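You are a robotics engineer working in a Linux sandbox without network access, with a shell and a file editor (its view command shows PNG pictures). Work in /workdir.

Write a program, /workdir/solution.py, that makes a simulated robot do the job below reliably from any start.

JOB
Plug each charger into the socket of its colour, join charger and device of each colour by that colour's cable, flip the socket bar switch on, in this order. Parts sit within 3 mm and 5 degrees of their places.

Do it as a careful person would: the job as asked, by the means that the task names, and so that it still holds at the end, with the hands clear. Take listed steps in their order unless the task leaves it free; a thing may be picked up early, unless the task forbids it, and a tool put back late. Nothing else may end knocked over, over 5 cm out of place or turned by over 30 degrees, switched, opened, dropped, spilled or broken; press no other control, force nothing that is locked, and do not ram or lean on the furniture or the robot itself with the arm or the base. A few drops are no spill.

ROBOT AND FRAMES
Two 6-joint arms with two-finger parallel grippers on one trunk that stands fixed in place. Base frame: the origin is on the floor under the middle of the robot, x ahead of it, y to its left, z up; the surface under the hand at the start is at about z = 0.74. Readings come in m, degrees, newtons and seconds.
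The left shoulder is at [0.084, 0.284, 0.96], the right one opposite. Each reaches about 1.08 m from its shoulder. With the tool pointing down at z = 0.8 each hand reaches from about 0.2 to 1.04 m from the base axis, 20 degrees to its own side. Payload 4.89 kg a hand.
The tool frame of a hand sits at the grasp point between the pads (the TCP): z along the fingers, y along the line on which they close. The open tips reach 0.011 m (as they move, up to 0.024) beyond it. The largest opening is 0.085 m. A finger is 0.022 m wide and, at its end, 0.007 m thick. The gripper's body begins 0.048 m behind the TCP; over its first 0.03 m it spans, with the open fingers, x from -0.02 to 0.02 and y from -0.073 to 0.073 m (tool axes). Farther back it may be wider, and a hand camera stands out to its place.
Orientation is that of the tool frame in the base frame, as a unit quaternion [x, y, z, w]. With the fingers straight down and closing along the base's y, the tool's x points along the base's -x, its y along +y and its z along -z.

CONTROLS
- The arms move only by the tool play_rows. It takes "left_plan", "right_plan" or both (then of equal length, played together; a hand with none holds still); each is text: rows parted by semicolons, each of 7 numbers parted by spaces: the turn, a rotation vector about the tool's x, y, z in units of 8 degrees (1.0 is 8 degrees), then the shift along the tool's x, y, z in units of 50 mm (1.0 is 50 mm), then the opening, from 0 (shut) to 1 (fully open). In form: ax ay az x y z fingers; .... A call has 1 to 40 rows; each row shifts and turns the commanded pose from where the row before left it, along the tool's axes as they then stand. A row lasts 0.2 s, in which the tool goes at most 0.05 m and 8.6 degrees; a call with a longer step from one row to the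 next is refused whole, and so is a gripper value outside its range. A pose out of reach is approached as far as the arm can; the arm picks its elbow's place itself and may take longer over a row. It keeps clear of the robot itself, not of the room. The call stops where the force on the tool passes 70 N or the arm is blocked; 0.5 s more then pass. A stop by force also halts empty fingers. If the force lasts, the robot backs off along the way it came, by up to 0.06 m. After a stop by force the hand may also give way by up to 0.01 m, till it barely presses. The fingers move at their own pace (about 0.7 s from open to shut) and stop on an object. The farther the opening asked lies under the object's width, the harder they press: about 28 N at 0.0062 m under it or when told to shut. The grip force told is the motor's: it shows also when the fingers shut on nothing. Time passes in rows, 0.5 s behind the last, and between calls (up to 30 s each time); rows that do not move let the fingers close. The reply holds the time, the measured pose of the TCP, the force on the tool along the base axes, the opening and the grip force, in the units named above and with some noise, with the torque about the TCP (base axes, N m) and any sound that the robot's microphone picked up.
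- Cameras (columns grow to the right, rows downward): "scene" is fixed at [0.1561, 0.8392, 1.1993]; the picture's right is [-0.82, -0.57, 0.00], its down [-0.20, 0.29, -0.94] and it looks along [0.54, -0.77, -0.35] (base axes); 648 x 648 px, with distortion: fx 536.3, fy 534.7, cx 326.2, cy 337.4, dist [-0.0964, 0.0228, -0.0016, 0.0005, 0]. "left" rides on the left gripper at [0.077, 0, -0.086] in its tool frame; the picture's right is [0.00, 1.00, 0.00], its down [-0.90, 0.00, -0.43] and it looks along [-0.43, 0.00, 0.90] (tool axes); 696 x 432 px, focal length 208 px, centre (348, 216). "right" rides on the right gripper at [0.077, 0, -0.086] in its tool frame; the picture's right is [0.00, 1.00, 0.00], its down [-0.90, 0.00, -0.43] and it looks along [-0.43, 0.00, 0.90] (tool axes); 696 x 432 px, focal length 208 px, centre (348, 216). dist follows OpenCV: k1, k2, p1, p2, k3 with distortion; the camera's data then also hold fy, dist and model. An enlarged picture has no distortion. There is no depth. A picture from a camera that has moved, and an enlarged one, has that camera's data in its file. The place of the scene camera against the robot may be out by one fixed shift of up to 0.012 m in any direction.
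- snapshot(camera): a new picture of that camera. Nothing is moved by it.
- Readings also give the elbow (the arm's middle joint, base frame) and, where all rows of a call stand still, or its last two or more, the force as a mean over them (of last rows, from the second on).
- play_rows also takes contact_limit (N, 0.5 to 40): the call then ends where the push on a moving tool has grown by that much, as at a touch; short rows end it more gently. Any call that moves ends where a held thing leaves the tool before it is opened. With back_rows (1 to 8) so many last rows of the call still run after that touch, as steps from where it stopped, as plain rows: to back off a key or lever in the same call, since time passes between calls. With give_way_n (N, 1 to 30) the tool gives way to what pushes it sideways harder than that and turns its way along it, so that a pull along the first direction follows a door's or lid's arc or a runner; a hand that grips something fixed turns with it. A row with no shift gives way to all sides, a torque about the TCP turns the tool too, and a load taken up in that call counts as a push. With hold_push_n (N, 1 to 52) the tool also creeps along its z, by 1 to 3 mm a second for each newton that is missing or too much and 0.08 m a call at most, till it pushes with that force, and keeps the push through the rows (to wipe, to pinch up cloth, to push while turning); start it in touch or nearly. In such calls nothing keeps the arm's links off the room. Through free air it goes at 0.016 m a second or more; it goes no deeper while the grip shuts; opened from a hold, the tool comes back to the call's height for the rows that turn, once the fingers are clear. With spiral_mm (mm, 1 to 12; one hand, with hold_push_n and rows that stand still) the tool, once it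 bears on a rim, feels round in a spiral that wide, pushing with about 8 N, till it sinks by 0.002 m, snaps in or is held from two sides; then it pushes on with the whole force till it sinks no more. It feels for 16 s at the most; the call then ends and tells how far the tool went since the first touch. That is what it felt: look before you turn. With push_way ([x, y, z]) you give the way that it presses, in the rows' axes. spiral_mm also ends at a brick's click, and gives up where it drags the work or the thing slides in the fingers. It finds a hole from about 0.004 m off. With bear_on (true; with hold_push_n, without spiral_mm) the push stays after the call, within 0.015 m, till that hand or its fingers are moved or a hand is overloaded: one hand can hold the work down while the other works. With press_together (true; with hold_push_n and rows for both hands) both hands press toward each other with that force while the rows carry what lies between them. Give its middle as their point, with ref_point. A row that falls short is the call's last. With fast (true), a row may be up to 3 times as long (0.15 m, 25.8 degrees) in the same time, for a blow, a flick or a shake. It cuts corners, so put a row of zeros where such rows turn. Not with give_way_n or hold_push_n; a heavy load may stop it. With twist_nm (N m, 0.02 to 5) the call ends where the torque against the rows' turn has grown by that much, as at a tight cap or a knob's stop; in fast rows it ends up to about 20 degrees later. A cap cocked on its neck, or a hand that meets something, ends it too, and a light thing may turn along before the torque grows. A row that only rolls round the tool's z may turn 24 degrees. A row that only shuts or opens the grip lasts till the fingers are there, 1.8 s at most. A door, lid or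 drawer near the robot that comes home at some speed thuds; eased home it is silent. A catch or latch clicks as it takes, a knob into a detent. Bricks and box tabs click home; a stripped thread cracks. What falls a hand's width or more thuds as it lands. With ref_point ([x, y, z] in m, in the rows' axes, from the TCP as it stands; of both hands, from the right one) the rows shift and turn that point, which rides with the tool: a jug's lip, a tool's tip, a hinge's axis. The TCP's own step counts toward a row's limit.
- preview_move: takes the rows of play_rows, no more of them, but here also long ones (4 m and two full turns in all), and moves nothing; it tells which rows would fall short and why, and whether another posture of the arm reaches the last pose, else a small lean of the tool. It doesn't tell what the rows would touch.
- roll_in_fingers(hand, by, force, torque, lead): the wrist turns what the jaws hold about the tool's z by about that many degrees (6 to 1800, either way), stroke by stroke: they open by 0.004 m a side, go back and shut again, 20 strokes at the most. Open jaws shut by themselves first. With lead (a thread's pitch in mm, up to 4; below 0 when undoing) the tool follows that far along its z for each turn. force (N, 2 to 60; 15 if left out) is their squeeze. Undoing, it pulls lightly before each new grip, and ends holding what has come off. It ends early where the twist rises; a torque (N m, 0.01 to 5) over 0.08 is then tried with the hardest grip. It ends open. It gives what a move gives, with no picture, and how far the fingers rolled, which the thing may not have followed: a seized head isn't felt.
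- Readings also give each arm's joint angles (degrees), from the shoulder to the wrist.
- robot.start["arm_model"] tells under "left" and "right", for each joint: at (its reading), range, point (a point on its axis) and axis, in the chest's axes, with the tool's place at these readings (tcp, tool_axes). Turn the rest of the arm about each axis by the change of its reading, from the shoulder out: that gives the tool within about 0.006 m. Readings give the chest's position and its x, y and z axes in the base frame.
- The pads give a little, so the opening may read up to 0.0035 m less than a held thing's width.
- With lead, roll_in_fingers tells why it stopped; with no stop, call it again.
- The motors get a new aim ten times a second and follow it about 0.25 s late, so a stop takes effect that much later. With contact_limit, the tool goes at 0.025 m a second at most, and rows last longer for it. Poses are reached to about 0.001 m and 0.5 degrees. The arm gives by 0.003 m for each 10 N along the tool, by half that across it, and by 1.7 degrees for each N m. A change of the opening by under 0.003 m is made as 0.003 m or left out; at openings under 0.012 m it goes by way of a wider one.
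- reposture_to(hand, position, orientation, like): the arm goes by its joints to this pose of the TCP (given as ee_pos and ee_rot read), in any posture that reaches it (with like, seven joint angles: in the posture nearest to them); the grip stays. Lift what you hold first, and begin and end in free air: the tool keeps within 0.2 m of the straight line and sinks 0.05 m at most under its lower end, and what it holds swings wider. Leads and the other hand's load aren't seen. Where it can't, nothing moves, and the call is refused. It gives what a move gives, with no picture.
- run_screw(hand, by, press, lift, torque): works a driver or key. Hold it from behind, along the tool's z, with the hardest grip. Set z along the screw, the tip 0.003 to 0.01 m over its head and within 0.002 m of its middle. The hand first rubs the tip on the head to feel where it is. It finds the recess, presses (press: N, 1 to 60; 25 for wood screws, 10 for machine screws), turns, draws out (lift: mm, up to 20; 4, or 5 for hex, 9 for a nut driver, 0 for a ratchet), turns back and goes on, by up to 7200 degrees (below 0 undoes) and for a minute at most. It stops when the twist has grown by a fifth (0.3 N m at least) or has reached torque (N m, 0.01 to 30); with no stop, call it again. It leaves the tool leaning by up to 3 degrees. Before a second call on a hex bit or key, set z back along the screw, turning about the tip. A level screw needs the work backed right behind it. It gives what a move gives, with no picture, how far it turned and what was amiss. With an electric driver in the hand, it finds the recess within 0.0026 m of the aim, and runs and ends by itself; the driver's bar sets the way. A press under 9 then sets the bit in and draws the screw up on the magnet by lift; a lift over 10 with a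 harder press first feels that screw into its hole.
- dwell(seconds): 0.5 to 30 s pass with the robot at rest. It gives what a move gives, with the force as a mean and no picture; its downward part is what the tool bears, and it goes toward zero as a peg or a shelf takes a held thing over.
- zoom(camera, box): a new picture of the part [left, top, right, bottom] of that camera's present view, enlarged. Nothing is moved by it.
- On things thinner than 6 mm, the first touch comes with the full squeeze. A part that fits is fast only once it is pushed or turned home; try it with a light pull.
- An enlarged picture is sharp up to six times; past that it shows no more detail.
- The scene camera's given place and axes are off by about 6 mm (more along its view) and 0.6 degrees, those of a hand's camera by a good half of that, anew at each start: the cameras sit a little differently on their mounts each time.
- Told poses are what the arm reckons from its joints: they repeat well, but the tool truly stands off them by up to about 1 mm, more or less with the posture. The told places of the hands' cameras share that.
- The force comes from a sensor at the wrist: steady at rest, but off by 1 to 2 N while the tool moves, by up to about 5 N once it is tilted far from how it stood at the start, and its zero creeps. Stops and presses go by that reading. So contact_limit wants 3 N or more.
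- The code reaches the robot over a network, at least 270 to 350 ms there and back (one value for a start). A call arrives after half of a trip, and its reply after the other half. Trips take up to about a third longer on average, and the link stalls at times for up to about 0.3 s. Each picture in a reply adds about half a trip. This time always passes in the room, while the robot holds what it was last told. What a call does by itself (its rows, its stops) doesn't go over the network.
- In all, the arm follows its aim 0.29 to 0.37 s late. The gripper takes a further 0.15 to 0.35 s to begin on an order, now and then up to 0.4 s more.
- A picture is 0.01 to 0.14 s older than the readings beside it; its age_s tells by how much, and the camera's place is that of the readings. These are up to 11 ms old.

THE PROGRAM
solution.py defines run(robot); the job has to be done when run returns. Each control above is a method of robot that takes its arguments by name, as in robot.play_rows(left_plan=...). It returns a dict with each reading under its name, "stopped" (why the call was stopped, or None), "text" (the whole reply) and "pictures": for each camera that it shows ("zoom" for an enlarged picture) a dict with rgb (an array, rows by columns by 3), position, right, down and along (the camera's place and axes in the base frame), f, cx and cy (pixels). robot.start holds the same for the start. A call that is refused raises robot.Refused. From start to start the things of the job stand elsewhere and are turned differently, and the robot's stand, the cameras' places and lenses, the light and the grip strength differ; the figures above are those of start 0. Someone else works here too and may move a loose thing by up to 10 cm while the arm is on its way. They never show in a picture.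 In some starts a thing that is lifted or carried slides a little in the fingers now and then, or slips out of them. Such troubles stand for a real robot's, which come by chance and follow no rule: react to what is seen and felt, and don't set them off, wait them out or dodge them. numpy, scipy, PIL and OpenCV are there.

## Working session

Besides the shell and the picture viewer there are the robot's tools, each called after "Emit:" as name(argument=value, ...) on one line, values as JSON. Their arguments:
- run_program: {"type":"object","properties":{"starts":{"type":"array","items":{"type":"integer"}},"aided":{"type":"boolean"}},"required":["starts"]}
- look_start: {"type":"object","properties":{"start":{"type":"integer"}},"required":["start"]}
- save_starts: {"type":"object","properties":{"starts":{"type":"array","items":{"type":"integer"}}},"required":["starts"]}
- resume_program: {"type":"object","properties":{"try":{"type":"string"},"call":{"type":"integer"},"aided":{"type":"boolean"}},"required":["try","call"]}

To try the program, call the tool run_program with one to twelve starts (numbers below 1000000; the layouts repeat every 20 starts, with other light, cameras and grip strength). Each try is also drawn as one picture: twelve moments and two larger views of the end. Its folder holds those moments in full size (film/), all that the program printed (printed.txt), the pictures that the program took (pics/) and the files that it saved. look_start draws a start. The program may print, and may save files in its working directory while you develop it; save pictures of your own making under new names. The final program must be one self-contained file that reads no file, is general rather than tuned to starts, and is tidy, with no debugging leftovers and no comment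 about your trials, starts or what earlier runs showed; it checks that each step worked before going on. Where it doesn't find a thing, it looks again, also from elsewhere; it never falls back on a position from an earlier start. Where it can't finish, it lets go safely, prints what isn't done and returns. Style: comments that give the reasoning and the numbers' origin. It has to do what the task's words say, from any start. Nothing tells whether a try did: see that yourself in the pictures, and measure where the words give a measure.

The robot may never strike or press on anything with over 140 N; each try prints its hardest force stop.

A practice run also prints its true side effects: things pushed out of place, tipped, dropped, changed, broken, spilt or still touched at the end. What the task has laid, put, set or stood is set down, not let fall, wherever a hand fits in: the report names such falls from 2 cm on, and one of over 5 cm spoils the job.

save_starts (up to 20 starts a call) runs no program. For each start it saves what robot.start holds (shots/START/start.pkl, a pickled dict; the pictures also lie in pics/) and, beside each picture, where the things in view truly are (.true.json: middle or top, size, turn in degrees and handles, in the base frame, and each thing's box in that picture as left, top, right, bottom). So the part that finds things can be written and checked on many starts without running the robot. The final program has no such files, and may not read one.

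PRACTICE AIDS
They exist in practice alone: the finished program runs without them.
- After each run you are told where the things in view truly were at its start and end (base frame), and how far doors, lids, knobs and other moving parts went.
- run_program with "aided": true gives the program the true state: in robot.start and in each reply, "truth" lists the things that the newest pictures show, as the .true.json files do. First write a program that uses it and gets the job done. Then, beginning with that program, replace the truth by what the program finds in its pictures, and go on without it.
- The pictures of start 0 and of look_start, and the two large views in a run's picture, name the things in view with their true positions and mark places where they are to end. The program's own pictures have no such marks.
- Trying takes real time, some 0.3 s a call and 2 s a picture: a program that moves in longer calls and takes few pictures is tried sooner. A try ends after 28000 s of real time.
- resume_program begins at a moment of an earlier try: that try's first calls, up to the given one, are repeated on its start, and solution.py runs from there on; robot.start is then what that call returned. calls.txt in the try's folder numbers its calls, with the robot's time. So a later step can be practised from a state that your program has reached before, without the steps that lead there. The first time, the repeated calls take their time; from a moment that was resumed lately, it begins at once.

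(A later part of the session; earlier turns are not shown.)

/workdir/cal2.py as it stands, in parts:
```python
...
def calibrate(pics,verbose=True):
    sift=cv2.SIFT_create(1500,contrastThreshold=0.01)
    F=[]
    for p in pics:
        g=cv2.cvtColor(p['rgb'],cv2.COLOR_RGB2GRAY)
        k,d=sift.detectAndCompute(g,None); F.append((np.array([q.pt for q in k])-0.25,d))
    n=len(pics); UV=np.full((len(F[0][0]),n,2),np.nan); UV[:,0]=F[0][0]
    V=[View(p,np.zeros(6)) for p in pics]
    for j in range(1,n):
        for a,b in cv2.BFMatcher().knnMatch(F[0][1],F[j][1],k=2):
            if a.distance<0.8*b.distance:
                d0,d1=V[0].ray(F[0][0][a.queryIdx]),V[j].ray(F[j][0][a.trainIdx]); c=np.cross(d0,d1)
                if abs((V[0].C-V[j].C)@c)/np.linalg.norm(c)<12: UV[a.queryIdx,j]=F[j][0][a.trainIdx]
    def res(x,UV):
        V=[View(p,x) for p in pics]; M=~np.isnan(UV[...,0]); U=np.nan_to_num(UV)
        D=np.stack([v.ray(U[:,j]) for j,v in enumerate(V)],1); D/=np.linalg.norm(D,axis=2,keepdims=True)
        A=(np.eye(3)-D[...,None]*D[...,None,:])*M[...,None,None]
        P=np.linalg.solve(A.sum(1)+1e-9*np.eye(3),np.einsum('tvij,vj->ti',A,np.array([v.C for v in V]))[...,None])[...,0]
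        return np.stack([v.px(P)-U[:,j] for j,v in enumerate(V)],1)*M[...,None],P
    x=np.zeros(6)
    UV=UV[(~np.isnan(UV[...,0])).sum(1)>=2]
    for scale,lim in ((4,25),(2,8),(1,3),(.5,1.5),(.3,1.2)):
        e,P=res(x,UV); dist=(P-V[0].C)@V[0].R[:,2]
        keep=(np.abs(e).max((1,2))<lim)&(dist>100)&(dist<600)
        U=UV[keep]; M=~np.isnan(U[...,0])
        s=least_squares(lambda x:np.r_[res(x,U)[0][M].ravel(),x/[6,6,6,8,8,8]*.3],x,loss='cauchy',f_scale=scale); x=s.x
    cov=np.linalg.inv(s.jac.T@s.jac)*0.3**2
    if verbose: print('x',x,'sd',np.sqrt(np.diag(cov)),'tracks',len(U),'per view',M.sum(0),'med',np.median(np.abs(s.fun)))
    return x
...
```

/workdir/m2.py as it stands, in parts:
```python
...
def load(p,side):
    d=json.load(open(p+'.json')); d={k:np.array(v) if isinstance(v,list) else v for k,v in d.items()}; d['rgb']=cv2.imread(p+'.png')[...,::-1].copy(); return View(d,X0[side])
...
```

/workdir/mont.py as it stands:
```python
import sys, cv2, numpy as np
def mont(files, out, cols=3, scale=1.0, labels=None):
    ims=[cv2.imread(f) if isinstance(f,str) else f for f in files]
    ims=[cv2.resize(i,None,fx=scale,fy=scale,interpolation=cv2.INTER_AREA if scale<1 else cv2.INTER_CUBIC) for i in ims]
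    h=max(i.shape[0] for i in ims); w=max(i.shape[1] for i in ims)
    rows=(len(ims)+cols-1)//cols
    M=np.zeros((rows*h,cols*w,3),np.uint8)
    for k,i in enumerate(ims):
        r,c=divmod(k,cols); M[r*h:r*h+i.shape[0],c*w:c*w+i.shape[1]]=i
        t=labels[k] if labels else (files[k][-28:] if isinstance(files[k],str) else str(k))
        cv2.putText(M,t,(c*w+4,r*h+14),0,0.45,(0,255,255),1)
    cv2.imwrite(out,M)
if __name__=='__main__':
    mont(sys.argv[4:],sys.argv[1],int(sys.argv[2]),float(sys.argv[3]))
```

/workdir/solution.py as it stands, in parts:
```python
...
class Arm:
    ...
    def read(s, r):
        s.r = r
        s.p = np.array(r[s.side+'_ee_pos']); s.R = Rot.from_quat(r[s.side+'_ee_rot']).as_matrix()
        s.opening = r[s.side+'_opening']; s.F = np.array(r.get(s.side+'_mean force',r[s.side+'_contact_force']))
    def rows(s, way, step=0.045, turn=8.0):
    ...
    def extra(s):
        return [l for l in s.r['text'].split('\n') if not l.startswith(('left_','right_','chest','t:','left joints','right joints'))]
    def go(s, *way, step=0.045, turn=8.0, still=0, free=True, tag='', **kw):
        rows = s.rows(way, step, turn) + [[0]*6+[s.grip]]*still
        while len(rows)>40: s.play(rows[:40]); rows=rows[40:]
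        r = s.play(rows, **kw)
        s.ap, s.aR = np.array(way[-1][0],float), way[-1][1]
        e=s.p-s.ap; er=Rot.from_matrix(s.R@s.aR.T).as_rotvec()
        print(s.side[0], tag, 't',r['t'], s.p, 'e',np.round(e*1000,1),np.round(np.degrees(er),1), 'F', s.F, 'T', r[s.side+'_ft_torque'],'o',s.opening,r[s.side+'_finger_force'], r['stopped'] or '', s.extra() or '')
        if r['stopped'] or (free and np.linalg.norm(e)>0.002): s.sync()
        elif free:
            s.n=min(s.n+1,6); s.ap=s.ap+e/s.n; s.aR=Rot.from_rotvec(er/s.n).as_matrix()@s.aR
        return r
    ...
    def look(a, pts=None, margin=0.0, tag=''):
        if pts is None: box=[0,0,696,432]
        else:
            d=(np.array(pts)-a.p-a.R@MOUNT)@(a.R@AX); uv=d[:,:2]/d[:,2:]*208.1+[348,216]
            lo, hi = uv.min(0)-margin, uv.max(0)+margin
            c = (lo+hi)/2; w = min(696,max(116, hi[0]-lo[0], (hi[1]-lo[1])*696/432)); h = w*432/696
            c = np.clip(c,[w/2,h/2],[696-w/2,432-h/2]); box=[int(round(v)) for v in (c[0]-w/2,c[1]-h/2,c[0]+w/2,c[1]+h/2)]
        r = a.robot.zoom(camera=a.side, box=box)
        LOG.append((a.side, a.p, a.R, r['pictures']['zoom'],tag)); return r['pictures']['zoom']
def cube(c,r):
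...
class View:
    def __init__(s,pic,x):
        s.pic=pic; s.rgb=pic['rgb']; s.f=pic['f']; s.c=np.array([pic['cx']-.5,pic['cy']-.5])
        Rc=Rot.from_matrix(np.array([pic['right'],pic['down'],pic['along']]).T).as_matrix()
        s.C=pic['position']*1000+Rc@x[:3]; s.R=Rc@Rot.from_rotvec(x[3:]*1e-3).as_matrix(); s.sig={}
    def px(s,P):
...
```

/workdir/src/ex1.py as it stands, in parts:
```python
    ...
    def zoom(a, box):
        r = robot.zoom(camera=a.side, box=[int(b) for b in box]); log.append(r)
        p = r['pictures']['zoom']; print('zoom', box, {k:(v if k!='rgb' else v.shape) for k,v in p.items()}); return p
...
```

```bash
cd /workdir; cat > src/core.py <<'EOF'
import numpy as np, cv2, pickle, time
from scipy import ndimage
from scipy.optimize import least_squares
from scipy.spatial.transform import Rotation as Rot
np.set_printoptions(precision=2,suppress=True,linewidth=200)
LOG=[]
X, Y, Z = np.eye(3)
DOWN = np.diag([-1.0, 1.0, -1.0])
MOUNT = np.array([77.0, 0.0, -86.0])
TINT = dict(red=[1,-.5,-.5],yellow=[.6,.4,-1],green=[-.8,1,-.2],purple=[.2,-1,.8],dark=[-.33,-.33,-.33],light=[.33,.33,.33])
def turned(yaw=0, pitch=0, roll=0):
    return Rot.from_euler('ZYX',[yaw,-pitch,roll],degrees=True).as_matrix()
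def angles(R):
    return Rot.from_matrix(R).as_euler('ZYX',degrees=True)*[1,-1,1]
def tool(yaw=0, pitch=0, roll=0):
    return turned(yaw,pitch,roll) @ DOWN
def cube(c, r):
    return np.array(c)+np.array([[i,j,k] for i in (-1,1) for j in (-1,1) for k in (-1,1)])*r
class View:
    def __init__(s,pic,offset,mount):
        s.pic=pic; s.rgb=pic['rgb']; s.f=pic['f']; s.c=np.array([pic['cx']-.5,pic['cy']-.5])
        Rc=Rot.from_matrix(np.array([pic['right'],pic['down'],pic['along']]).T).as_matrix()
        s.C=np.array(pic['position'])*1000-offset+Rc@mount[:3]; s.R=Rc@Rot.from_rotvec(mount[3:]*1e-3).as_matrix(); s.sig={}
    def px(s,P):
        d=(np.asarray(P)-s.C)@s.R; return s.c+s.f*d[...,:2]/d[...,2:]
    def ray(s,uv):
        uv=np.asarray(uv,float); return np.concatenate([(uv-s.c)/s.f,np.ones(uv.shape[:-1]+(1,))],-1)@s.R.T
    def hit(s,uv,P,n):
        d=s.ray(uv); return s.C+d*(((np.array(P)-s.C)@n)/(d@n))[...,None]
    def signal(s,c):
        if c not in s.sig: s.sig[c]=cv2.GaussianBlur(s.rgb.astype(np.float32)@np.float32(TINT[c]),(0,0),.8)
        return s.sig[c]
    def edges(v,c,uv,n,reach,thr=1.5):
        t=np.stack([-n[:,1],n[:,0]],1); s=np.arange(-reach-1,reach+1.01,.25)
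        q=uv[:,None,None]+n[:,None,None]*s[None,:,None,None]+np.arange(-2,3)[None,None,:,None]*t[:,None,None]
        prof=ndimage.map_coordinates(v.signal(c),[q[...,1],q[...,0]],order=1,cval=np.nan).mean(2)
        ok=~np.isnan(prof).any(1)
        gr=-ndimage.gaussian_filter1d(np.nan_to_num(prof),3,axis=1,order=1,mode='nearest')*4
        j=gr.argmax(1); ok&=(j>2)&(j<len(s)-3); j=np.clip(j,1,len(s)-2); r=np.arange(len(j))
        a,b,c=gr[r,j-1],gr[r,j],gr[r,j+1]; off=s[j]+.125*(a-c)/(a-2*b+c-1e-9)
        return uv+n*off[:,None],ok&(b>thr)
class Hand:
    def __init__(s, robot, side):
        s.robot, s.side = robot, side
        s.read(robot.start); s.grip = min(1,s.opening/85) if robot.start[side+'_finger_force']<5 else 0.0
        s.sync(); s.mount=np.zeros(6)
        pic=robot.start['pictures'].get(side) if robot.start.get('pictures') else None
        s.offset=np.array(pic['position'])*1000-s.p-s.R@MOUNT if pic else None
    def read(s, r):
        s.r = r
        s.p = np.array(r[s.side+'_ee_pos'])*1000; s.R = Rot.from_quat(r[s.side+'_ee_rot']).as_matrix()
        s.opening = r[s.side+'_opening']*1000; s.F = np.array(r.get(s.side+'_mean force',r[s.side+'_contact_force']))
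    def rows(s, way, step=45, turn=8.0):
        p, R = s.ap, s.aR; out = []
        for q, Q in way:
            q = np.array(q, float)
            rv = Rot.from_matrix(R.T @ Q).as_rotvec()
            n = int(max(1, np.ceil(np.linalg.norm(q-p)/step), np.ceil(np.degrees(np.linalg.norm(rv))/turn)))
            d = (q-p)/n
            for i in range(n):
                out.append([*np.degrees(rv/n)/8, *(R.T @ d)/50, s.grip])
                R = R @ Rot.from_rotvec(rv/n).as_matrix()
            p = q
        return out
    def play(s, rows, **kw):
        txt = '; '.join(' '.join('%.5f' % v for v in r) for r in rows)
        r = s.robot.play_rows(**{s.side+'_plan': txt}, **kw); s.read(r)
        return r
    def extra(s):
        return [l for l in s.r['text'].split('\n') if not l.startswith(('left_','right_','chest','t:','left joints','right joints'))]
    def go(s, *way, step=45, turn=8.0, still=0, free=True, tag='', **kw):
        rows = s.rows(way, step, turn) + [[0]*6+[s.grip]]*still
        while len(rows)>40: s.play(rows[:40]); rows=rows[40:]
        r = s.play(rows, **kw)
        s.ap, s.aR = np.array(way[-1][0],float), way[-1][1]
        e=s.p-s.ap; er=Rot.from_matrix(s.R@s.aR.T).as_rotvec()
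        if tag is not None: print(s.side[0], tag, 't',r['t'], s.p, 'e',np.round(e,1),np.round(np.degrees(er),1), 'F', s.F, 'o %.1f'%s.opening, r['stopped'] or '', s.extra() or '')
        if r['stopped'] or (free and np.linalg.norm(e)>2): s.sync()
        elif free:
            s.n=min(s.n+1,6); s.ap=s.ap+e/s.n; s.aR=Rot.from_rotvec(er/s.n).as_matrix()@s.aR
        return r
    def sync(s): s.ap, s.aR, s.n = s.p.copy(), s.R.copy(), 1
    def fingers(s, w):
        s.grip = min(1, w/85); r=s.play([[0]*6+[s.grip]]); print(s.side[0],'fingers',w,'-> %.1f'%s.opening,r[s.side+'_finger_force'],s.p,s.F,s.extra() or ''); return r
    def look(a, pts=None, margin=0.0, tag=''):
        if pts is None: box=[0,0,696,432]
        else:
            AX=np.array([[0,1,0],[-0.9025,0,-0.4307],[-0.4307,0,0.9025]]).T
            d=(np.array(pts)-a.p-a.R@MOUNT)@(a.R@AX)-a.mount[:3]; uv=d[:,:2]/d[:,2:]*208.1+[348,216]
            lo, hi = uv.min(0)-margin, uv.max(0)+margin
            c = (lo+hi)/2; w = min(696,max(116, hi[0]-lo[0], (hi[1]-lo[1])*696/432)); h = w*432/696
            c = np.clip(c,[w/2,h/2],[696-w/2,432-h/2]); box=[int(round(v)) for v in (c[0]-w/2,c[1]-h/2,c[0]+w/2,c[1]+h/2)]
        pic = a.robot.zoom(camera=a.side, box=box)['pictures']['zoom']
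        if a.offset is None: a.offset=np.array(pic['position'])*1000-a.p-a.R@MOUNT
        LOG.append(dict(side=a.side,p=a.p,R=a.R,pic=pic,tag=tag,offset=a.offset,mount=a.mount.copy())); return View(pic,a.offset,a.mount)
def vantage(target, dist, yaw, pitch, roll=0, up=8):
    R = tool(yaw,pitch,roll); a = np.radians(25.5-up)
    return np.array(target) - dist*(R @ [-np.sin(a),0,np.cos(a)]) - R @ MOUNT, R
def solve_mount(pics,offset):
    sift=cv2.SIFT_create(1500,contrastThreshold=0.01)
    F=[]
    for p in pics:
        k,d=sift.detectAndCompute(cv2.cvtColor(p['rgb'],cv2.COLOR_RGB2GRAY),None); F.append((np.array([q.pt for q in k])-0.25,d))
    n=len(pics); UV=np.full((len(F[0][0]),n,2),np.nan); UV[:,0]=F[0][0]
    V=[View(p,offset,np.zeros(6)) for p in pics]
    for j in range(1,n):
        for a,b in cv2.BFMatcher().knnMatch(F[0][1],F[j][1],k=2):
            if a.distance<0.8*b.distance:
                d0,d1=V[0].ray(F[0][0][a.queryIdx]),V[j].ray(F[j][0][a.trainIdx]); c=np.cross(d0,d1)
                if abs((V[0].C-V[j].C)@c)/np.linalg.norm(c)<12: UV[a.queryIdx,j]=F[j][0][a.trainIdx]
    def res(x,UV):
        V=[View(p,offset,x) for p in pics]; M=~np.isnan(UV[...,0]); U=np.nan_to_num(UV)
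        D=np.stack([v.ray(U[:,j]) for j,v in enumerate(V)],1); D/=np.linalg.norm(D,axis=2,keepdims=True)
        A=(np.eye(3)-D[...,None]*D[...,None,:])*M[...,None,None]
        P=np.linalg.solve(A.sum(1)+1e-9*np.eye(3),np.einsum('tvij,vj->ti',A,np.array([v.C for v in V]))[...,None])[...,0]
        return np.stack([v.px(P)-U[:,j] for j,v in enumerate(V)],1)*M[...,None],P
    x=np.zeros(6)
    UV=UV[(~np.isnan(UV[...,0])).sum(1)>=2]
    for scale,lim in ((4,25),(2,8),(1,3),(.5,1.5),(.3,1.2)):
        e,P=res(x,UV); dist=(P-V[0].C)@V[0].R[:,2]
        keep=(np.abs(e).max((1,2))<lim)&(dist>150)&(dist<600)
        U=UV[keep]; M=~np.isnan(U[...,0])
        s=least_squares(lambda x:np.r_[res(x,U)[0][M].ravel(),x/[6,6,6,8,8,8]*.3],x,loss='cauchy',f_scale=scale); x=s.x
    cov=np.linalg.inv(s.jac.T@s.jac)*0.3**2
    print('mount',x,'sd',np.sqrt(np.diag(cov)),'tracks',len(U),'per view',M.sum(0),'med %.2f'%np.median(np.abs(s.fun)))
    return x
def calibrate(h,T):
    pics=[]; T=np.array(T,float)
    for shift,yaw,pitch,roll in (((0,0,0),0,0,0),((0,70,0),0,0,0),((0,0,0),35,0,20),((-20,0,0),0,22,0),((0,0,0),-35,0,-20),((-50,-40,0),0,0,0)):
        p,R=vantage(T,250,yaw,pitch,roll); h.go((p+shift,R),still=1,tag='cal')
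        pics.append(h.look(cube(T,[70,130,0]),0,'cal').pic)
    h.mount=solve_mount(pics,h.offset)
def rbox(L,Wd,H,r,ch):
    V=[]
    for x,ins in ((-L/2,ch),(-L/2+ch,0),(L/2-ch,0),(L/2,ch)):
        for sy in (-1,1):
            for sz in (-1,1):
                for a in np.linspace(0,np.pi/2,5):
                    V.append((x,sy*(Wd/2-r+(r-ins)*np.cos(a)),sz*(H/2-r+(r-ins)*np.sin(a))))
    return np.array(V)
def hull(v,P,gap=6):
    uv=v.px(P); h=cv2.convexHull(uv.astype(np.float32),returnPoints=False)[:,0]; c=uv[h].mean(0)
    I=[];J=[];A=[];N=[]
    for i,j in zip(h,np.roll(h,-1)):
        d=uv[j]-uv[i]; l=np.linalg.norm(d); k=int(l/gap)
        if k<1: continue
        n=np.array([d[1],-d[0]])/l; n*=np.sign(n@(uv[i]-c))
        for a in (np.arange(k)+.5)/k: I.append(i);J.append(j);A.append(a);N.append(n)
    return np.array(I),np.array(J),np.array(A)[:,None],np.array(N)
def placed(verts,x): return verts@turned(*x[3:6]).T+x[:3]
def fit(views,c,verts,x,sigma,reaches,gap=6,tag=None):
    x=np.array(x,float); x0=x.copy(); sigma=np.array(sigma,float)
    for reach in reaches:
        obs=[]
        for v in views:
            P=placed(verts,x); I,J,A,N=hull(v,P,gap); q,ok=v.edges(c,v.px(P[I]*(1-A)+P[J]*A),N,reach)
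            obs.append((v,I[ok],J[ok],A[ok],N[ok],q[ok]))
        def res(x):
            P=placed(verts,x)
            return np.concatenate([((v.px(P[I]*(1-A)+P[J]*A)-q)*N).sum(1) for v,I,J,A,N,q in obs]+[(x-x0)/sigma*.5])
        s=least_squares(res,x,loss='cauchy',f_scale=max(.5,reach/5),x_scale=np.minimum(sigma,1)); x=s.x
    if tag:
        print('   fit',tag,c,x,'med %.2f'%np.median(np.abs(s.fun)),len(s.fun))
        ims=[]
        for v,I,J,A,N,q in obs:
            im=v.rgb[...,::-1].copy(); cv2.polylines(im,[(cv2.convexHull(v.px(placed(verts,x)).astype(np.float32))*16).astype(np.int32)],True,(255,255,0),1,cv2.LINE_AA,4)
            for u in q: cv2.circle(im,tuple(np.round(u).astype(int)),1,(0,255,255),-1)
            ims.append(im)
        cv2.imwrite('fit_%02d_%s.jpg'%(len(LOG),tag),np.hstack(ims))
    return x
CH=rbox(56.5,40.1,27.1,5,1.2); WIDE=rbox(23.3,15.7,8.6,2,.6); SMALL=rbox(23.3,12.5,8,2.2,.6)
def rect(w,h): return cube([0,0,0],[0,w/2,h/2])[:4]
def run(robot):
    try: main(robot)
    finally: pickle.dump(LOG, open('log.pkl','wb'))
EOF
cat > src/ex7.py <<'EOF'
def pick(a,c,verts,x0,back=2.5):
    x0=np.array(x0,float); yaw=x0[3]; u=turned(yaw)[:,0]; w=turned(yaw)[:,1]
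    a.grip=30/85; V=[]
    for k in (-1,1):
        a.go((x0[:3]+u*25+w*k*35+Z*60,tool(yaw,-10)),still=1,tag='over'); V.append(a.look(cube(x0[:3],[24,24,4]),0,'lying'))
    x=fit(V,c,verts,x0,[5,5,3,5,2,2],(25,15,8,4,3,3),tag='lying')
    yaw=x[3]; g=x[:3]-back*turned(yaw)[:,0]
    a.go((g+Z*40,tool(yaw)),(g+Z*26,tool(yaw)),step=15)
    a.go((g+Z*12,tool(yaw)),step=1,contact_limit=4,free=False,tag='touch')
    a.go((np.r_[g[:2],a.p[2]+1.5],tool(yaw)),still=1)
    a.fingers(0)
    v=a.look(cube(x[:3],[22,22,4]),0,'grip')
    rel=a.R.T@(x[:3]-a.p); print('rel',rel); rel[1]=0
    return rel
def main(robot):
    L, Rr = Hand(robot,'left'), Hand(robot,'right'); a=Rr
    print(L.offset,Rr.offset)
    calibrate(Rr,[700,-130,760])
    P=np.array([700,-228,781.]); V=[]
    for yaw in (-30,0,30):
        a.go(vantage(P,150,yaw,28),still=1); V.append(a.look(cube(P,12),0,'port'))
    x=fit(V,'dark',rect(9.3,3.45),np.r_[P,0,0,0],[5,5,5,3,.1,1],(20,10,5,3,3),gap=4,tag='port'); P=x[:3]
    a.go(([660,-220,850],tool(60)))
    rel=pick(a,'yellow',SMALL,[654,-227,748,89,0,0])
    R=tool(); p=P-18.2*X-R@rel
    a.go((a.p+Z*40,a.R),step=15,tag='lift'); a.look(cube(a.p+a.R@rel,[22,22,4]),0,'lifted')
    a.go((p-30*X+Z*8,R),(p-10*X,R),step=20,still=1); box=cube(p+R@rel+2*X,[24,10,4]); a.look(box,0,'hand')
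    a.go((p-4*X,R),still=2); a.look(box,0,'near'); print('target',p,'F0',a.F)
    for dy,dz in [(2.5,0),(1.8,0),(1.2,0),(-2.5,0),(-1.8,0),(-1.2,0),(0,2.5),(0,1.8),(0,1.2),(0,-2.5),(0,-1.8),(0,-1.2)]:
        o=np.array([0,dy,dz]); a.go((p+o-3*X,R),still=1,tag=None); b=a.p-p
        a.go((p+o+3*X,R),step=1.5,still=2,free=False,tag=None); print('try',dy,dz,'before',b,'after',a.p-p,'F',a.F,a.extra() or '')
        if (dy,dz) in((1.2,0),(0,1.2),(0,-1.2)): a.look(box,0,'try')
        a.go((p+o-4*X,R),step=3,free=False,tag=None)
    o=np.array([0,1.5,1.5]); a.go((p+o-1*X,R),still=1); a.look(box,0,'prespiral')
    r=a.play([[0]*7]*2,hold_push_n=18,spiral_mm=3,push_way=[-1,0,0]); print('spiral',r['t'],a.p-p,angles(a.R@DOWN),a.F,a.extra()); a.sync()
    a.look(box,0,'spiral')
    q=a.p.copy()
    for k in (0,1,2,3,4,5,6,8,10,13):
        a.go((q-k*X,R),still=2,free=False,tag=None); print('pull',k,a.p-p,a.F,a.extra() or '')
    a.look(box,0,'out')
    a.go((p-3*X,R),still=1)
    for k in range(0,13,1):
        a.go((p+k*X,R),still=2,free=False,tag=None); print('push',k,a.p-p,a.F,a.extra() or '')
        if abs(a.F[0])>22: break
    a.look(box,0,'in')
    a.go((a.p,R),still=2,free=False); a.fingers(26); a.look(box,0,'rel'); a.go((a.p+Z*50,R)); a.look(box,0,'up')
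EOF
cat src/core.py src/ex7.py > solution.py; python3 -c "import solution"
```

```text
(no output)
```

Emit:
run_program(starts=[0])

```text
start 0: the program ran to its end; ended at 176 s after 108 calls; force stops 1, the hardest at 70 N; side effects: none; picture: runs/009_start0/film.png
truly, at the start (base frame, m): red charger middle [0.675, 0.34, 0.775], turned 170.0 degrees; green charger middle [0.661, 0.261, 0.775], turned 170.0 degrees; yellow charger middle [0.582, 0.357, 0.775], turned 170.0 degrees; purple charger middle [0.567, 0.279, 0.775], turned 170.0 degrees; red cable middle [0.634, -0.02, 0.746]; red wide plug middle [0.614, 0.144, 0.748], turned 91.0 degrees; red small plug middle [0.654, 0.143, 0.748], turned 88.0 degrees; green cable middle [0.55, -0.02, 0.746]; green wide plug middle [0.53, 0.144, 0.748], turned 91.0 degrees; green small plug middle [0.57, 0.143, 0.748], turned 87.0 degrees; yellow cable middle [0.634, -0.39, 0.746]; yellow wide plug middle [0.614, -0.226, 0.748], turned 91.0 degrees; yellow small plug middle [0.654, -0.227, 0.748], turned 89.0 degrees; purple cable middle [0.55, -0.39, 0.746]; purple wide plug middle [0.53, -0.226, 0.748], turned 91.0 degrees; purple small plug middle [0.57, -0.227, 0.748], turned 89.0 degrees
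truly, at the end (base frame, m): red charger middle [0.675, 0.34, 0.775], turned 170.0 degrees; green charger middle [0.661, 0.261, 0.775], turned 170.0 degrees; yellow charger middle [0.582, 0.357, 0.775], turned 170.0 degrees; purple charger middle [0.567, 0.279, 0.775], turned 170.0 degrees; red cable middle [0.634, -0.02, 0.746]; red wide plug middle [0.614, 0.144, 0.748], turned 91.0 degrees; red small plug middle [0.654, 0.143, 0.748], turned 88.0 degrees; green cable middle [0.55, -0.02, 0.746]; green wide plug middle [0.53, 0.144, 0.748], turned 91.0 degrees; green small plug middle [0.57, 0.143, 0.748], turned 87.0 degrees; yellow cable middle [0.641, -0.39, 0.746]; yellow wide plug middle [0.63, -0.225, 0.748], turned 92.0 degrees; yellow small plug middle [0.649, -0.229, 0.748], turned 102.0 degrees; purple cable middle [0.56, -0.386, 0.746]; purple wide plug middle [0.549, -0.221, 0.748], turned 93.0 degrees; purple small plug middle [0.587, -0.224, 0.748], turned 91.0 degrees
nt since the first touch: [0.0718, 0.0014, 0.0089]']
pull 0 [79.29  3.03 12.38] [-6.13  0.62 10.28] 
pull 1 [79.09  3.03 12.28] [-4.21  0.18  9.89] 
pull 2 [78.89  2.93 12.28] [-2.09  1.54  9.42] 
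pull 3 [78.69  2.83 12.48] [2.41 1.47 8.88] 
pull 4 [78.69  2.83 12.58] [2.71 1.42 8.86] 
pull 5 [76.99  2.53 12.48] [3.06 0.94 9.15] 
pull 6 [76.49  2.63 12.38] [3.24 1.71 9.3 ] 
pull 8 [74.39  2.53 12.48] [ 3.73  0.43 10.34] 
pull 10 [72.69  2.43 12.58] [3.61 0.35 9.56] 
pull 13 [69.49  2.53 12.28] [3.06 0.38 8.19] 
r  t 150.1 [ 707.1 -225.9  817.9] e [31.5  1.4 10. ] [ 0.2 -0.7 -0.1] F [-0.5  1.2  4.2] o 0.0 stopped in row 3 (right hand): the force on the tool passed its limit at 70 N (the readings are from after the stop); the commanded pose is now the measured one ['stops so far: 1, the hardest at 70 N', 'stopped in row 3 (right hand): the force on the tool passed its limit at 70 N (the readings are from after the stop); the commanded pose is now the measured one']
push 0 [-0.71 -0.77 -0.82] [-0.17 -0.01  0.65] ['stops so far: 1, the hardest at 70 N']
push 1 [ 0.49 -0.17 -0.92] [0.54 0.07 0.21] ['stops so far: 1, the hardest at 70 N']
push 2 [ 1.79 -0.27 -0.82] [0.48 0.45 0.32] ['stops so far: 1, the hardest at 70 N']
push 3 [ 2.89 -0.57 -0.72] [0.38 0.42 0.29] ['stops so far: 1, the hardest at 70 N']
push 4 [ 2.79 -0.57 -0.72] [0.35 0.45 0.29] ['stops so far: 1, the hardest at 70 N']
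push 5 [ 4.09 -0.87 -0.72] [-0.08  0.16  0.18] ['stops so far: 1, the hardest at 70 N']
push 6 [ 4.99 -0.17 -0.62] [-0.06 -0.1   0.  ] ['stops so far: 1, the hardest at 70 N']
push 7 [ 6.39 -0.57 -0.72] [ 0.17 -0.15 -0.05] ['stops so far: 1, the hardest at 70 N']
push 8 [ 7.89 -0.87 -0.32] [-0.04  0.14 -0.16] ['stops so far: 1, the hardest at 70 N']
push 9 [ 8.89 -0.17 -0.82] [-0.14  0.04 -0.13] ['stops so far: 1, the hardest at 70 N']
push 10 [ 9.39 -0.97 -0.62] [-0.14  0.24  0.01] ['stops so far: 1, the hardest at 70 N']
push 11 [ 9.99 -0.57 -0.62] [ 0.04  0.13 -0.09] ['stops so far: 1, the hardest at 70 N']
push 12 [11.39 -0.67 -0.62] [ 0.19  0.22 -0.23] ['stops so far: 1, the hardest at 70 N']
r  t 172.4 [ 689.4 -228.4  806.3] e [-0.6 -0.4 -1. ] [-0.2  0.1  0. ] F [-0.09 -0.02 -0.25] o 0.0  ['stops so far: 1, the hardest at 70 N']
r fingers 26 -> 26.1 0.2 [ 689.4 -228.4  806.3] [-0.11 -0.04 -0.23] ['stops so far: 1, the hardest at 70 N']
r  t 175.7 [ 689.1 -228.4  855.3] e [-0.3  0.  -1. ] [-0.2  0.   0. ] F [ 0.  -0.1 -0.3] o 26.1  ['stops so far: 1, the hardest at 70 N']
```

```bash
cd /workdir; head -36 runs/009_start0/printed.txt | cut -c1-260; python3 - <<'EOF'
import sys; sys.path.insert(0,'.')
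from mont import mont
import cv2,glob,pickle
L=pickle.load(open('runs/009_start0/log.pkl','rb'))
print([l['tag'] for l in L])
ims=[l['pic']['rgb'][...,::-1].copy() for l in L[:15]]
mont(ims,'v/a.png',3,.75)
EOF
```

```text
[-1.   1.9 -0.9] [-0.5  -0.05 -0.7 ]
r cal t 1.9 [ 701.5 -129.8  912.7] e [-0.3  0.2  0.3] [0.  0.1 0.1] F [ 0.1 -0.3 -0.1] o 85.3  
r cal t 3.9 [702.2 -59.7 912.5] e [0.4 0.3 0.1] [-0.1  0.   0.1] F [ 0.3 -0.4 -0.4] o 85.3  
r cal t 6.7 [ 731.8 -172.3  903.8] e [ 0.4 -0.6  0.6] [ 0.2  0.  -0. ] F [ 0.6 -0.3 -0.3] o 85.3  
r cal t 9.7 [ 624.6 -130.3  902.1] e [ 0.  -0.3  0.1] [ 0.  -0.3 -0.2] F [0.3 0.1 0.1] o 85.3  
r cal t 12.8 [730.8 -88.1 902.6] e [-0.6  0.2 -0.6] [-0.1 -0.  -0.1] F [-0.2  1.2 -0.3] o 85.3  
r cal t 15.6 [ 651.8 -170.   912. ] e [-0.   0.  -0.4] [ 0.  -0.1 -0.1] F [ 0.1  0.7 -0.3] o 85.3  
mount [ 0.98 -1.1   3.4  -5.45 -1.95  1.9 ] sd [0.34 0.46 0.42 1.32 1.22 0.38] tracks 118 per view [118  74   9  18  14  27] med 0.10
r  t 19.8 [ 701.  -228.8  846.4] e [-0.2 -0.1  0. ] [ 0.2 -0.1 -0.1] F [-0.5  0.9  0.2] o 85.3  
r  t 22.2 [ 701.2 -228.2  846. ] e [-0.2 -0.2 -0.4] [ 0.  -0.4 -0.1] F [-0.1  0.4 -0.1] o 85.3  
r  t 24.6 [ 701.  -227.4  846.7] e [-0.2 -0.1  0.3] [ 0.1 -0.3 -0.3] F [ 0.4 -0.6 -0.5] o 85.3  
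   fit port dark [ 699.98 -227.33  779.21    0.61   -0.02    0.08] med 0.73 147
r  t 27.3 [ 659.7 -219.8  850. ] e [-0.3  0.2  0. ] [0.3 0.  0.2] F [ 0.1  0.1 -0.3] o 85.3  
r over t 29.6 [ 690.2 -201.9  809.8] e [0.8 0.7 1.8] [-0.1 -0.3  0.3] F [-1.  -0.4  4.1] o 32.8  
r over t 32.3 [ 618.6 -201.9  806.1] e [-0.8 -0.5 -1.9] [ 0.1  0.6 -0.1] F [0.  0.8 0.1] o 30.4  
   fit lying yellow [ 655.59 -228.94  754.87   90.3    -0.83    8.35] med 0.08 107
r  t 35.2 [ 656.3 -231.1  783.1] e [0.7 0.3 2.2] [ 0.2 -0.6 -0.1] F [-0.9  0.1  5.5] o 33.6  
r touch t 37.1 [ 655.9 -231.2  783.4] e [ 0.3  0.2 16.5] [ 0.1 -0.4  0. ] F [-2.1  0.9  3.6] o 33.1 stopped in row 5 (right hand): the force on the tool changed by as much as was asked; the commanded pose now lies on the row's line, as far along as the tool go
r  t 38.5 [ 654.7 -231.5  784.4] e [-0.9 -0.1 -0.5] [-0.2 -0.   0.1] F [-1.4  0.5  3.8] o 32.8  ['heard: click']
r fingers 0 -> 0.0 21.3 [ 654.9 -231.9  783.6] [-1.02  0.18  2.09] 
rel [-3.17 -0.81 28.71]
r lift t 42.6 [ 654.9 -231.6  822.4] e [ 0.   0.3 -1.2] [0. 0. 0.] F [-0.1  0.  -0.1] o 0.0  
r  t 47.1 [ 668.7 -227.6  807.3] e [ 0.1 -0.3 -0.6] [ 0.   0.7 -0.2] F [-0.9  0.4  1.1] o 0.0  
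r  t 49.1 [ 672.7 -227.7  810. ] e [-1.9 -0.4  2.1] [-0.2  0.3 -0.2] F [-8.07 -1.6   6.5 ] o 0.0  
target [ 678.61 -227.33  807.92] F0 [-8.07 -1.6   6.5 ]
try 2.5 0 before [-3.21  1.43  3.18] after [3.19 3.43 0.78] F [-10.45  -2.23  14.16] 
try 1.8 0 before [-1.91  3.53 -3.72] after [ 1.49  1.93 -1.62] F [-6.85  0.78  3.4 ] 
try 1.2 0 before [-1.71  0.83 -1.82] after [2.89 1.33 0.08] F [-0.03  0.07 -0.65] 
try -2.5 0 before [-3.01 -2.47 -0.02] after [ 3.29 -2.57  0.08] F [-0.54  0.48 -0.19] 
try -1.8 0 before [-2.61 -1.47  0.18] after [ 2.69 -1.87  0.18] F [-0.08  0.13 -0.03] 
try -1.2 0 before [-2.21 -1.37  0.18] after [ 3.29 -1.27  0.28] F [-0.71 -0.02  0.28] 
try 0 2.5 before [-2.51  0.43  2.38] after [ 3.59 -0.07  2.18] F [-0.32  0.23 -0.08] 
try 0 1.8 before [-2.81  0.13  2.08] after [3.49 0.23 2.08] F [-0.28  0.1  -0.11] 
try 0 1.2 before [-2.61 -0.17  0.98] after [ 3.89 -0.57  1.08] F [-0.37  0.39  0.07] 
try 0 -2.5 before [-2.61  0.03 -2.32] after [ 1.69  0.23 -1.52] F [-7.    0.47  3.52] 
try 0 -1.8 before [-2.21  0.43 -1.42] after [ 2.09  0.23 -1.02] F [-4.42 -0.12  2.26] 
['cal', 'cal', 'cal', 'cal', 'cal', 'cal', 'port', 'port', 'port', 'lying', 'lying', 'grip', 'lifted', 'hand', 'near', 'try', 'try', 'try', 'prespiral', 'spiral', 'out', 'in', 'rel', 'up']
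```

View /workdir/v/a.png

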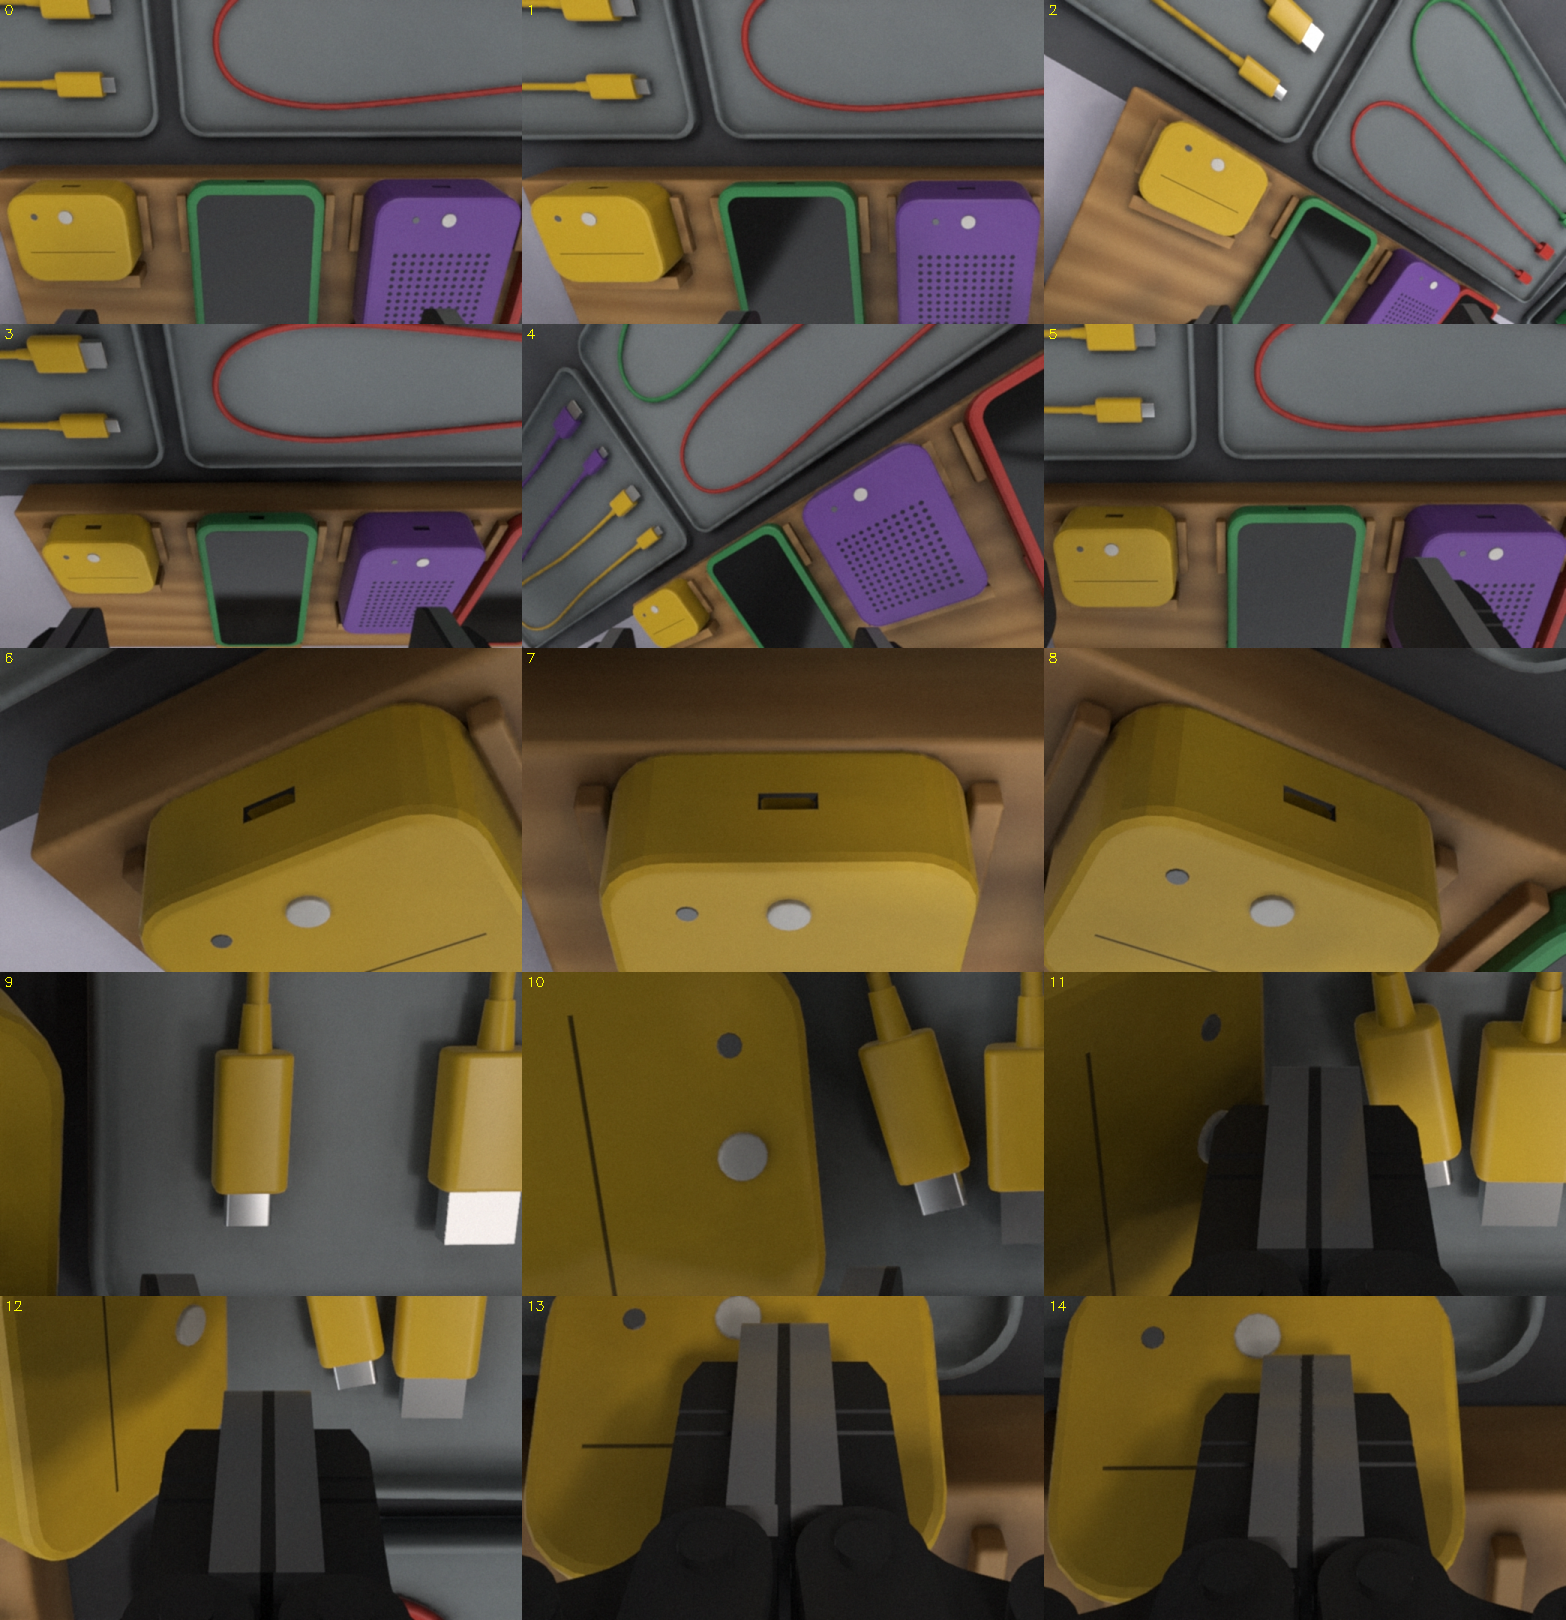

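```bash
cd /workdir; cat > cal3.py <<'EOF'
import sys; sys.path.insert(0,'src')
from core import *
def ortho(v,T,half,mm):
    gx,gy=np.meshgrid(np.arange(-half[0],half[0],mm),np.arange(-half[1],half[1],mm),indexing='ij')
    P=np.stack([gx,gy,0*gx],-1)+T; uv=v.px(P).astype(np.float32)
    return cv2.remap(v.rgb,uv[...,0],uv[...,1],cv2.INTER_CUBIC,borderMode=cv2.BORDER_REPLICATE),uv
def tracks_lk(V,T,half=(110,170),mm=0.5,win=15,show=None):
    O=[ortho(v,T,half,mm) for v in V]
    G=[]
    for im,uv in O:
        g=np.log(cv2.GaussianBlur(im.astype(np.float32).mean(2),(0,0),1)+10); g=g-cv2.GaussianBlur(g,(0,0),6); G.append(g)
    inside=lambda uv:((uv>8)&(uv<[688,424])).all(-1)
    pts=cv2.goodFeaturesToTrack(G[0],300,0.01,10,mask=inside(O[0][1]).astype(np.uint8),blockSize=7)[:,0].astype(int)
    UV=np.full((len(pts),len(V),2),np.nan); r=win//2+3; S=50
    Gp=[np.pad(g,S+r) for g in G]
    for i,(x,y) in enumerate(pts):
        UV[i,0]=O[0][1][y,x]; t=Gp[0][y+S:y+S+2*r+1,x+S:x+S+2*r+1]
        for j in range(1,len(V)):
            m=cv2.matchTemplate(Gp[j][y:y+2*S+2*r+1,x:x+2*S+2*r+1],t,cv2.TM_CCOEFF_NORMED)
            b,a=np.unravel_index(m.argmax(),m.shape); best=m[b,a]
            if not(0<a<2*S and 0<b<2*S) or best<.8: continue
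            m2=m.copy(); m2[max(0,b-4):b+5,max(0,a-4):a+5]=-1
            if m2.max()>best-.05: continue
            pk=lambda u,v,w:.5*(u-w)/(u-2*v+w)
            q=np.array([y+b-S+pk(*m[b-1:b+2,a]),x+a-S+pk(*m[b,a-1:a+2])])
            uv=V[j].px(T+np.r_[q*mm-half,0])
            if inside(uv): UV[i,j]=uv
    return UV
def tracks_sift(V,T,half=(110,170),mm=0.45):
    sift=cv2.SIFT_create(3000,contrastThreshold=0.004); F=[]
    for v in V:
        im,uv=ortho(v,T,half,mm); g=cv2.cvtColor(im,cv2.COLOR_RGB2GRAY)
        k=sift.detect(g,((uv>8)&(uv<[688,424])).all(-1).astype(np.uint8))
        k=list({q.pt:q for q in k}.values())
        for q in k: q.angle=0
        k,d=sift.compute(g,k); P=T+np.c_[(np.array([q.pt[::-1] for q in k])-.25)*mm-half,np.zeros(len(k))]
        F.append((P,v.px(P),d))
    UV=np.full((len(F[0][0]),len(V),2),np.nan); UV[:,0]=F[0][1]
    for j in range(1,len(V)):
        near=(np.linalg.norm(F[0][0][:,None]-F[j][0][None],axis=2)<25).astype(np.uint8)
        for m in cv2.BFMatcher().knnMatch(F[0][2],F[j][2],k=2,mask=near):
            if len(m)==2 and m[0].distance<0.75*m[1].distance: UV[m[0].queryIdx,j]=F[j][1][m[0].trainIdx]
    return UV
def ba(pics,offset,UV):
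    def res(x,UV):
        V=[View(p,offset,x) for p in pics]; M=~np.isnan(UV[...,0]); U=np.nan_to_num(UV)
        D=np.stack([v.ray(U[:,j]) for j,v in enumerate(V)],1); D/=np.linalg.norm(D,axis=2,keepdims=True)
        A=(np.eye(3)-D[...,None]*D[...,None,:])*M[...,None,None]
        P=np.linalg.solve(A.sum(1)+1e-9*np.eye(3),np.einsum('tvij,vj->ti',A,np.array([v.C for v in V]))[...,None])[...,0]
        return np.stack([v.px(P)-U[:,j] for j,v in enumerate(V)],1)*M[...,None],P
    x=np.zeros(6)
    UV=UV[(~np.isnan(UV[...,0])).sum(1)>=2]
    for scale,lim in ((4,25),(2,8),(1,3),(.5,1.5),(.3,1.2)):
        e,P=res(x,UV)
        keep=(np.abs(e).max((1,2))<lim)&(abs(P[:,2]-770)<60)
        U=UV[keep]; M=~np.isnan(U[...,0])
        s=least_squares(lambda x:np.r_[res(x,U)[0][M].ravel(),x/[6,6,6,8,8,8]*.3],x,loss='cauchy',f_scale=scale); x=s.x
    cov=np.linalg.inv(s.jac.T@s.jac)*0.3**2
    print('mount',x,'sd',np.sqrt(np.diag(cov)),'tracks',len(U),'per view',M.sum(0),'med %.2f'%np.median(np.abs(s.fun)))
    return x
if __name__=='__main__':
    L=pickle.load(open('runs/009_start0/log.pkl','rb'))[:6]
    pics=[l['pic'] for l in L]; off=L[0]['offset']; V=[View(p,off,np.zeros(6)) for p in pics]; T=np.array([700,-130,770.])
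    for f in (tracks_lk,tracks_sift):
        t=time.time(); ba(pics,off,f(V,T)); print(time.time()-t)
EOF
python3 cal3.py
```

```text
mount [-0.22  0.53  2.61 -3.76  1.58  2.01] sd [0.24 0.27 0.22 0.93 0.96 0.48] tracks 35 per view [35 28 22 28 21 29] med 0.24
0.8506608009338379
mount [-0.12 -0.61  3.44 -3.49  1.73  2.68] sd [0.24 0.36 0.22 1.15 0.85 0.41] tracks 195 per view [195  80  26  74  28  53] med 0.18
3.4220595359802246
```

```bash
cd /workdir; cat > src/ex7.py <<'EOF'
def pick(a,c,verts,x0,width,back=2.5):
    x0=np.array(x0,float); yaw=x0[3]; u=turned(yaw)[:,0]; w=turned(yaw)[:,1]
    a.grip=(width+9)/85; V=[]
    for k in (-1,1):
        a.go((x0[:3]+u*0+w*k*35+Z*92,tool(yaw)),still=1,tag='over'); V.append(a.look(cube(x0[:3],[24,24,4]),0,'lying'))
    x=fit(V,c,verts,x0,[5,5,3,5,2,2],(25,15,8,4,3,3),tag='lying')
    yaw=x[3]; g=x[:3]-back*turned(yaw)[:,0]
    a.go((g+Z*80,tool(yaw)),(g+Z*26,tool(yaw)),step=15)
    a.go((g+Z*12,tool(yaw)),step=1,contact_limit=4,free=False,tag='touch')
    a.go((np.r_[g[:2],a.p[2]+1.5],tool(yaw)),still=1)
    a.fingers(0); assert a.opening>10
    v=a.look(cube(x[:3],[22,22,4]),0,'grip')
    rel=a.R.T@(x[:3]-a.p); print('rel',rel)
    return rel
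def main(robot):
    L, Rr = Hand(robot,'left'), Hand(robot,'right'); a=Rr
    a.mount=np.array([0.3,-0.1,3.4,-4.5,0,2.3])
    P=np.array([700,-228,780.]); V=[]
    a.go((P+[-60,0,100],tool()))
    for dy in (-38,38):
        a.go((P+[-60,dy,40],tool()),still=1); V.append(a.look(cube(P,12),0,'port'))
    x=fit(V,'dark',rect(9.3,3.45),np.r_[P,0,0,0],[5,5,5,3,.1,1],(20,10,5,3,3),gap=4,tag='port'); P=x[:3]
    a.go(([640,-200,850],tool(20)))
    rel=pick(a,'yellow',SMALL,[654,-227,748,89,0,0],12.5)
    a.go((a.p+Z*55,a.R),step=15,tag='lift'); v=a.look(cube(a.p+a.R@rel,[22,22,4]),0,'lifted')
    R=tool(); p=P-18.2*X-R@(rel*[1,0,1])
    a.go((p-32*X+Z*20,R),(p-10*X,R),step=20,still=1); box=cube(p+R@rel+2*X,[24,10,4]); v=a.look(box,0,'hand'); assert a.opening>10
    x=fit([v],'yellow',SMALL,np.r_[a.p+a.R@(rel*[1,0,1]),angles(a.R@DOWN)],[2,2,.3,1,3,.2],(15,8,4,3,3),tag='hand'); r2=a.R.T@(x[:3]-a.p); print('rel2',r2)
    p[1]-=r2[1]
    a.go((p-4*X,R),still=2); a.look(box,0,'near'); print('target',p,'F0',a.F)
    for dy,dz in [(2.2,0),(1.5,0),(.8,0),(-2.2,0),(-1.5,0),(-.8,0),(0,2.2),(0,1.5),(0,.8),(0,-2.2),(0,-1.5),(0,-.8)]:
        o=np.array([0,dy,dz]); a.go((p+o-3*X,R),still=1,tag=None); b=a.p-p
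        a.go((p+o+3*X,R),step=1.5,still=2,free=False,tag=None); print('try',dy,dz,'before',b,'after',a.p-p,'F',a.F,a.extra() or '')
        if (dy,dz) in((1.5,0),(0,1.5),(0,-1.5)): a.look(box,0,'try')
        a.go((p+o-4*X,R),step=3,free=False,tag=None)
    o=np.array([0,1.5,1.5]); a.go((p+o-1*X,R),still=1); a.look(box,0,'prespiral'); assert a.opening>10
    r=a.play([[0]*7]*2,hold_push_n=18,spiral_mm=3,push_way=[-1,0,0]); print('spiral',r['t'],a.p-p,angles(a.R@DOWN),a.F,a.extra()); a.sync()
    a.look(box,0,'spiral')
    q=a.p.copy()
    for k in (2,4,5,6,8,10,13):
        a.go((q-k*X,R),still=2,free=False,tag=None); print('pull',k,a.p-p,a.F,a.extra() or '')
    a.look(box,0,'out')
EOF
cat src/core.py src/ex7.py > solution.py; python3 -c "import solution"
```

```text
(no output)
```

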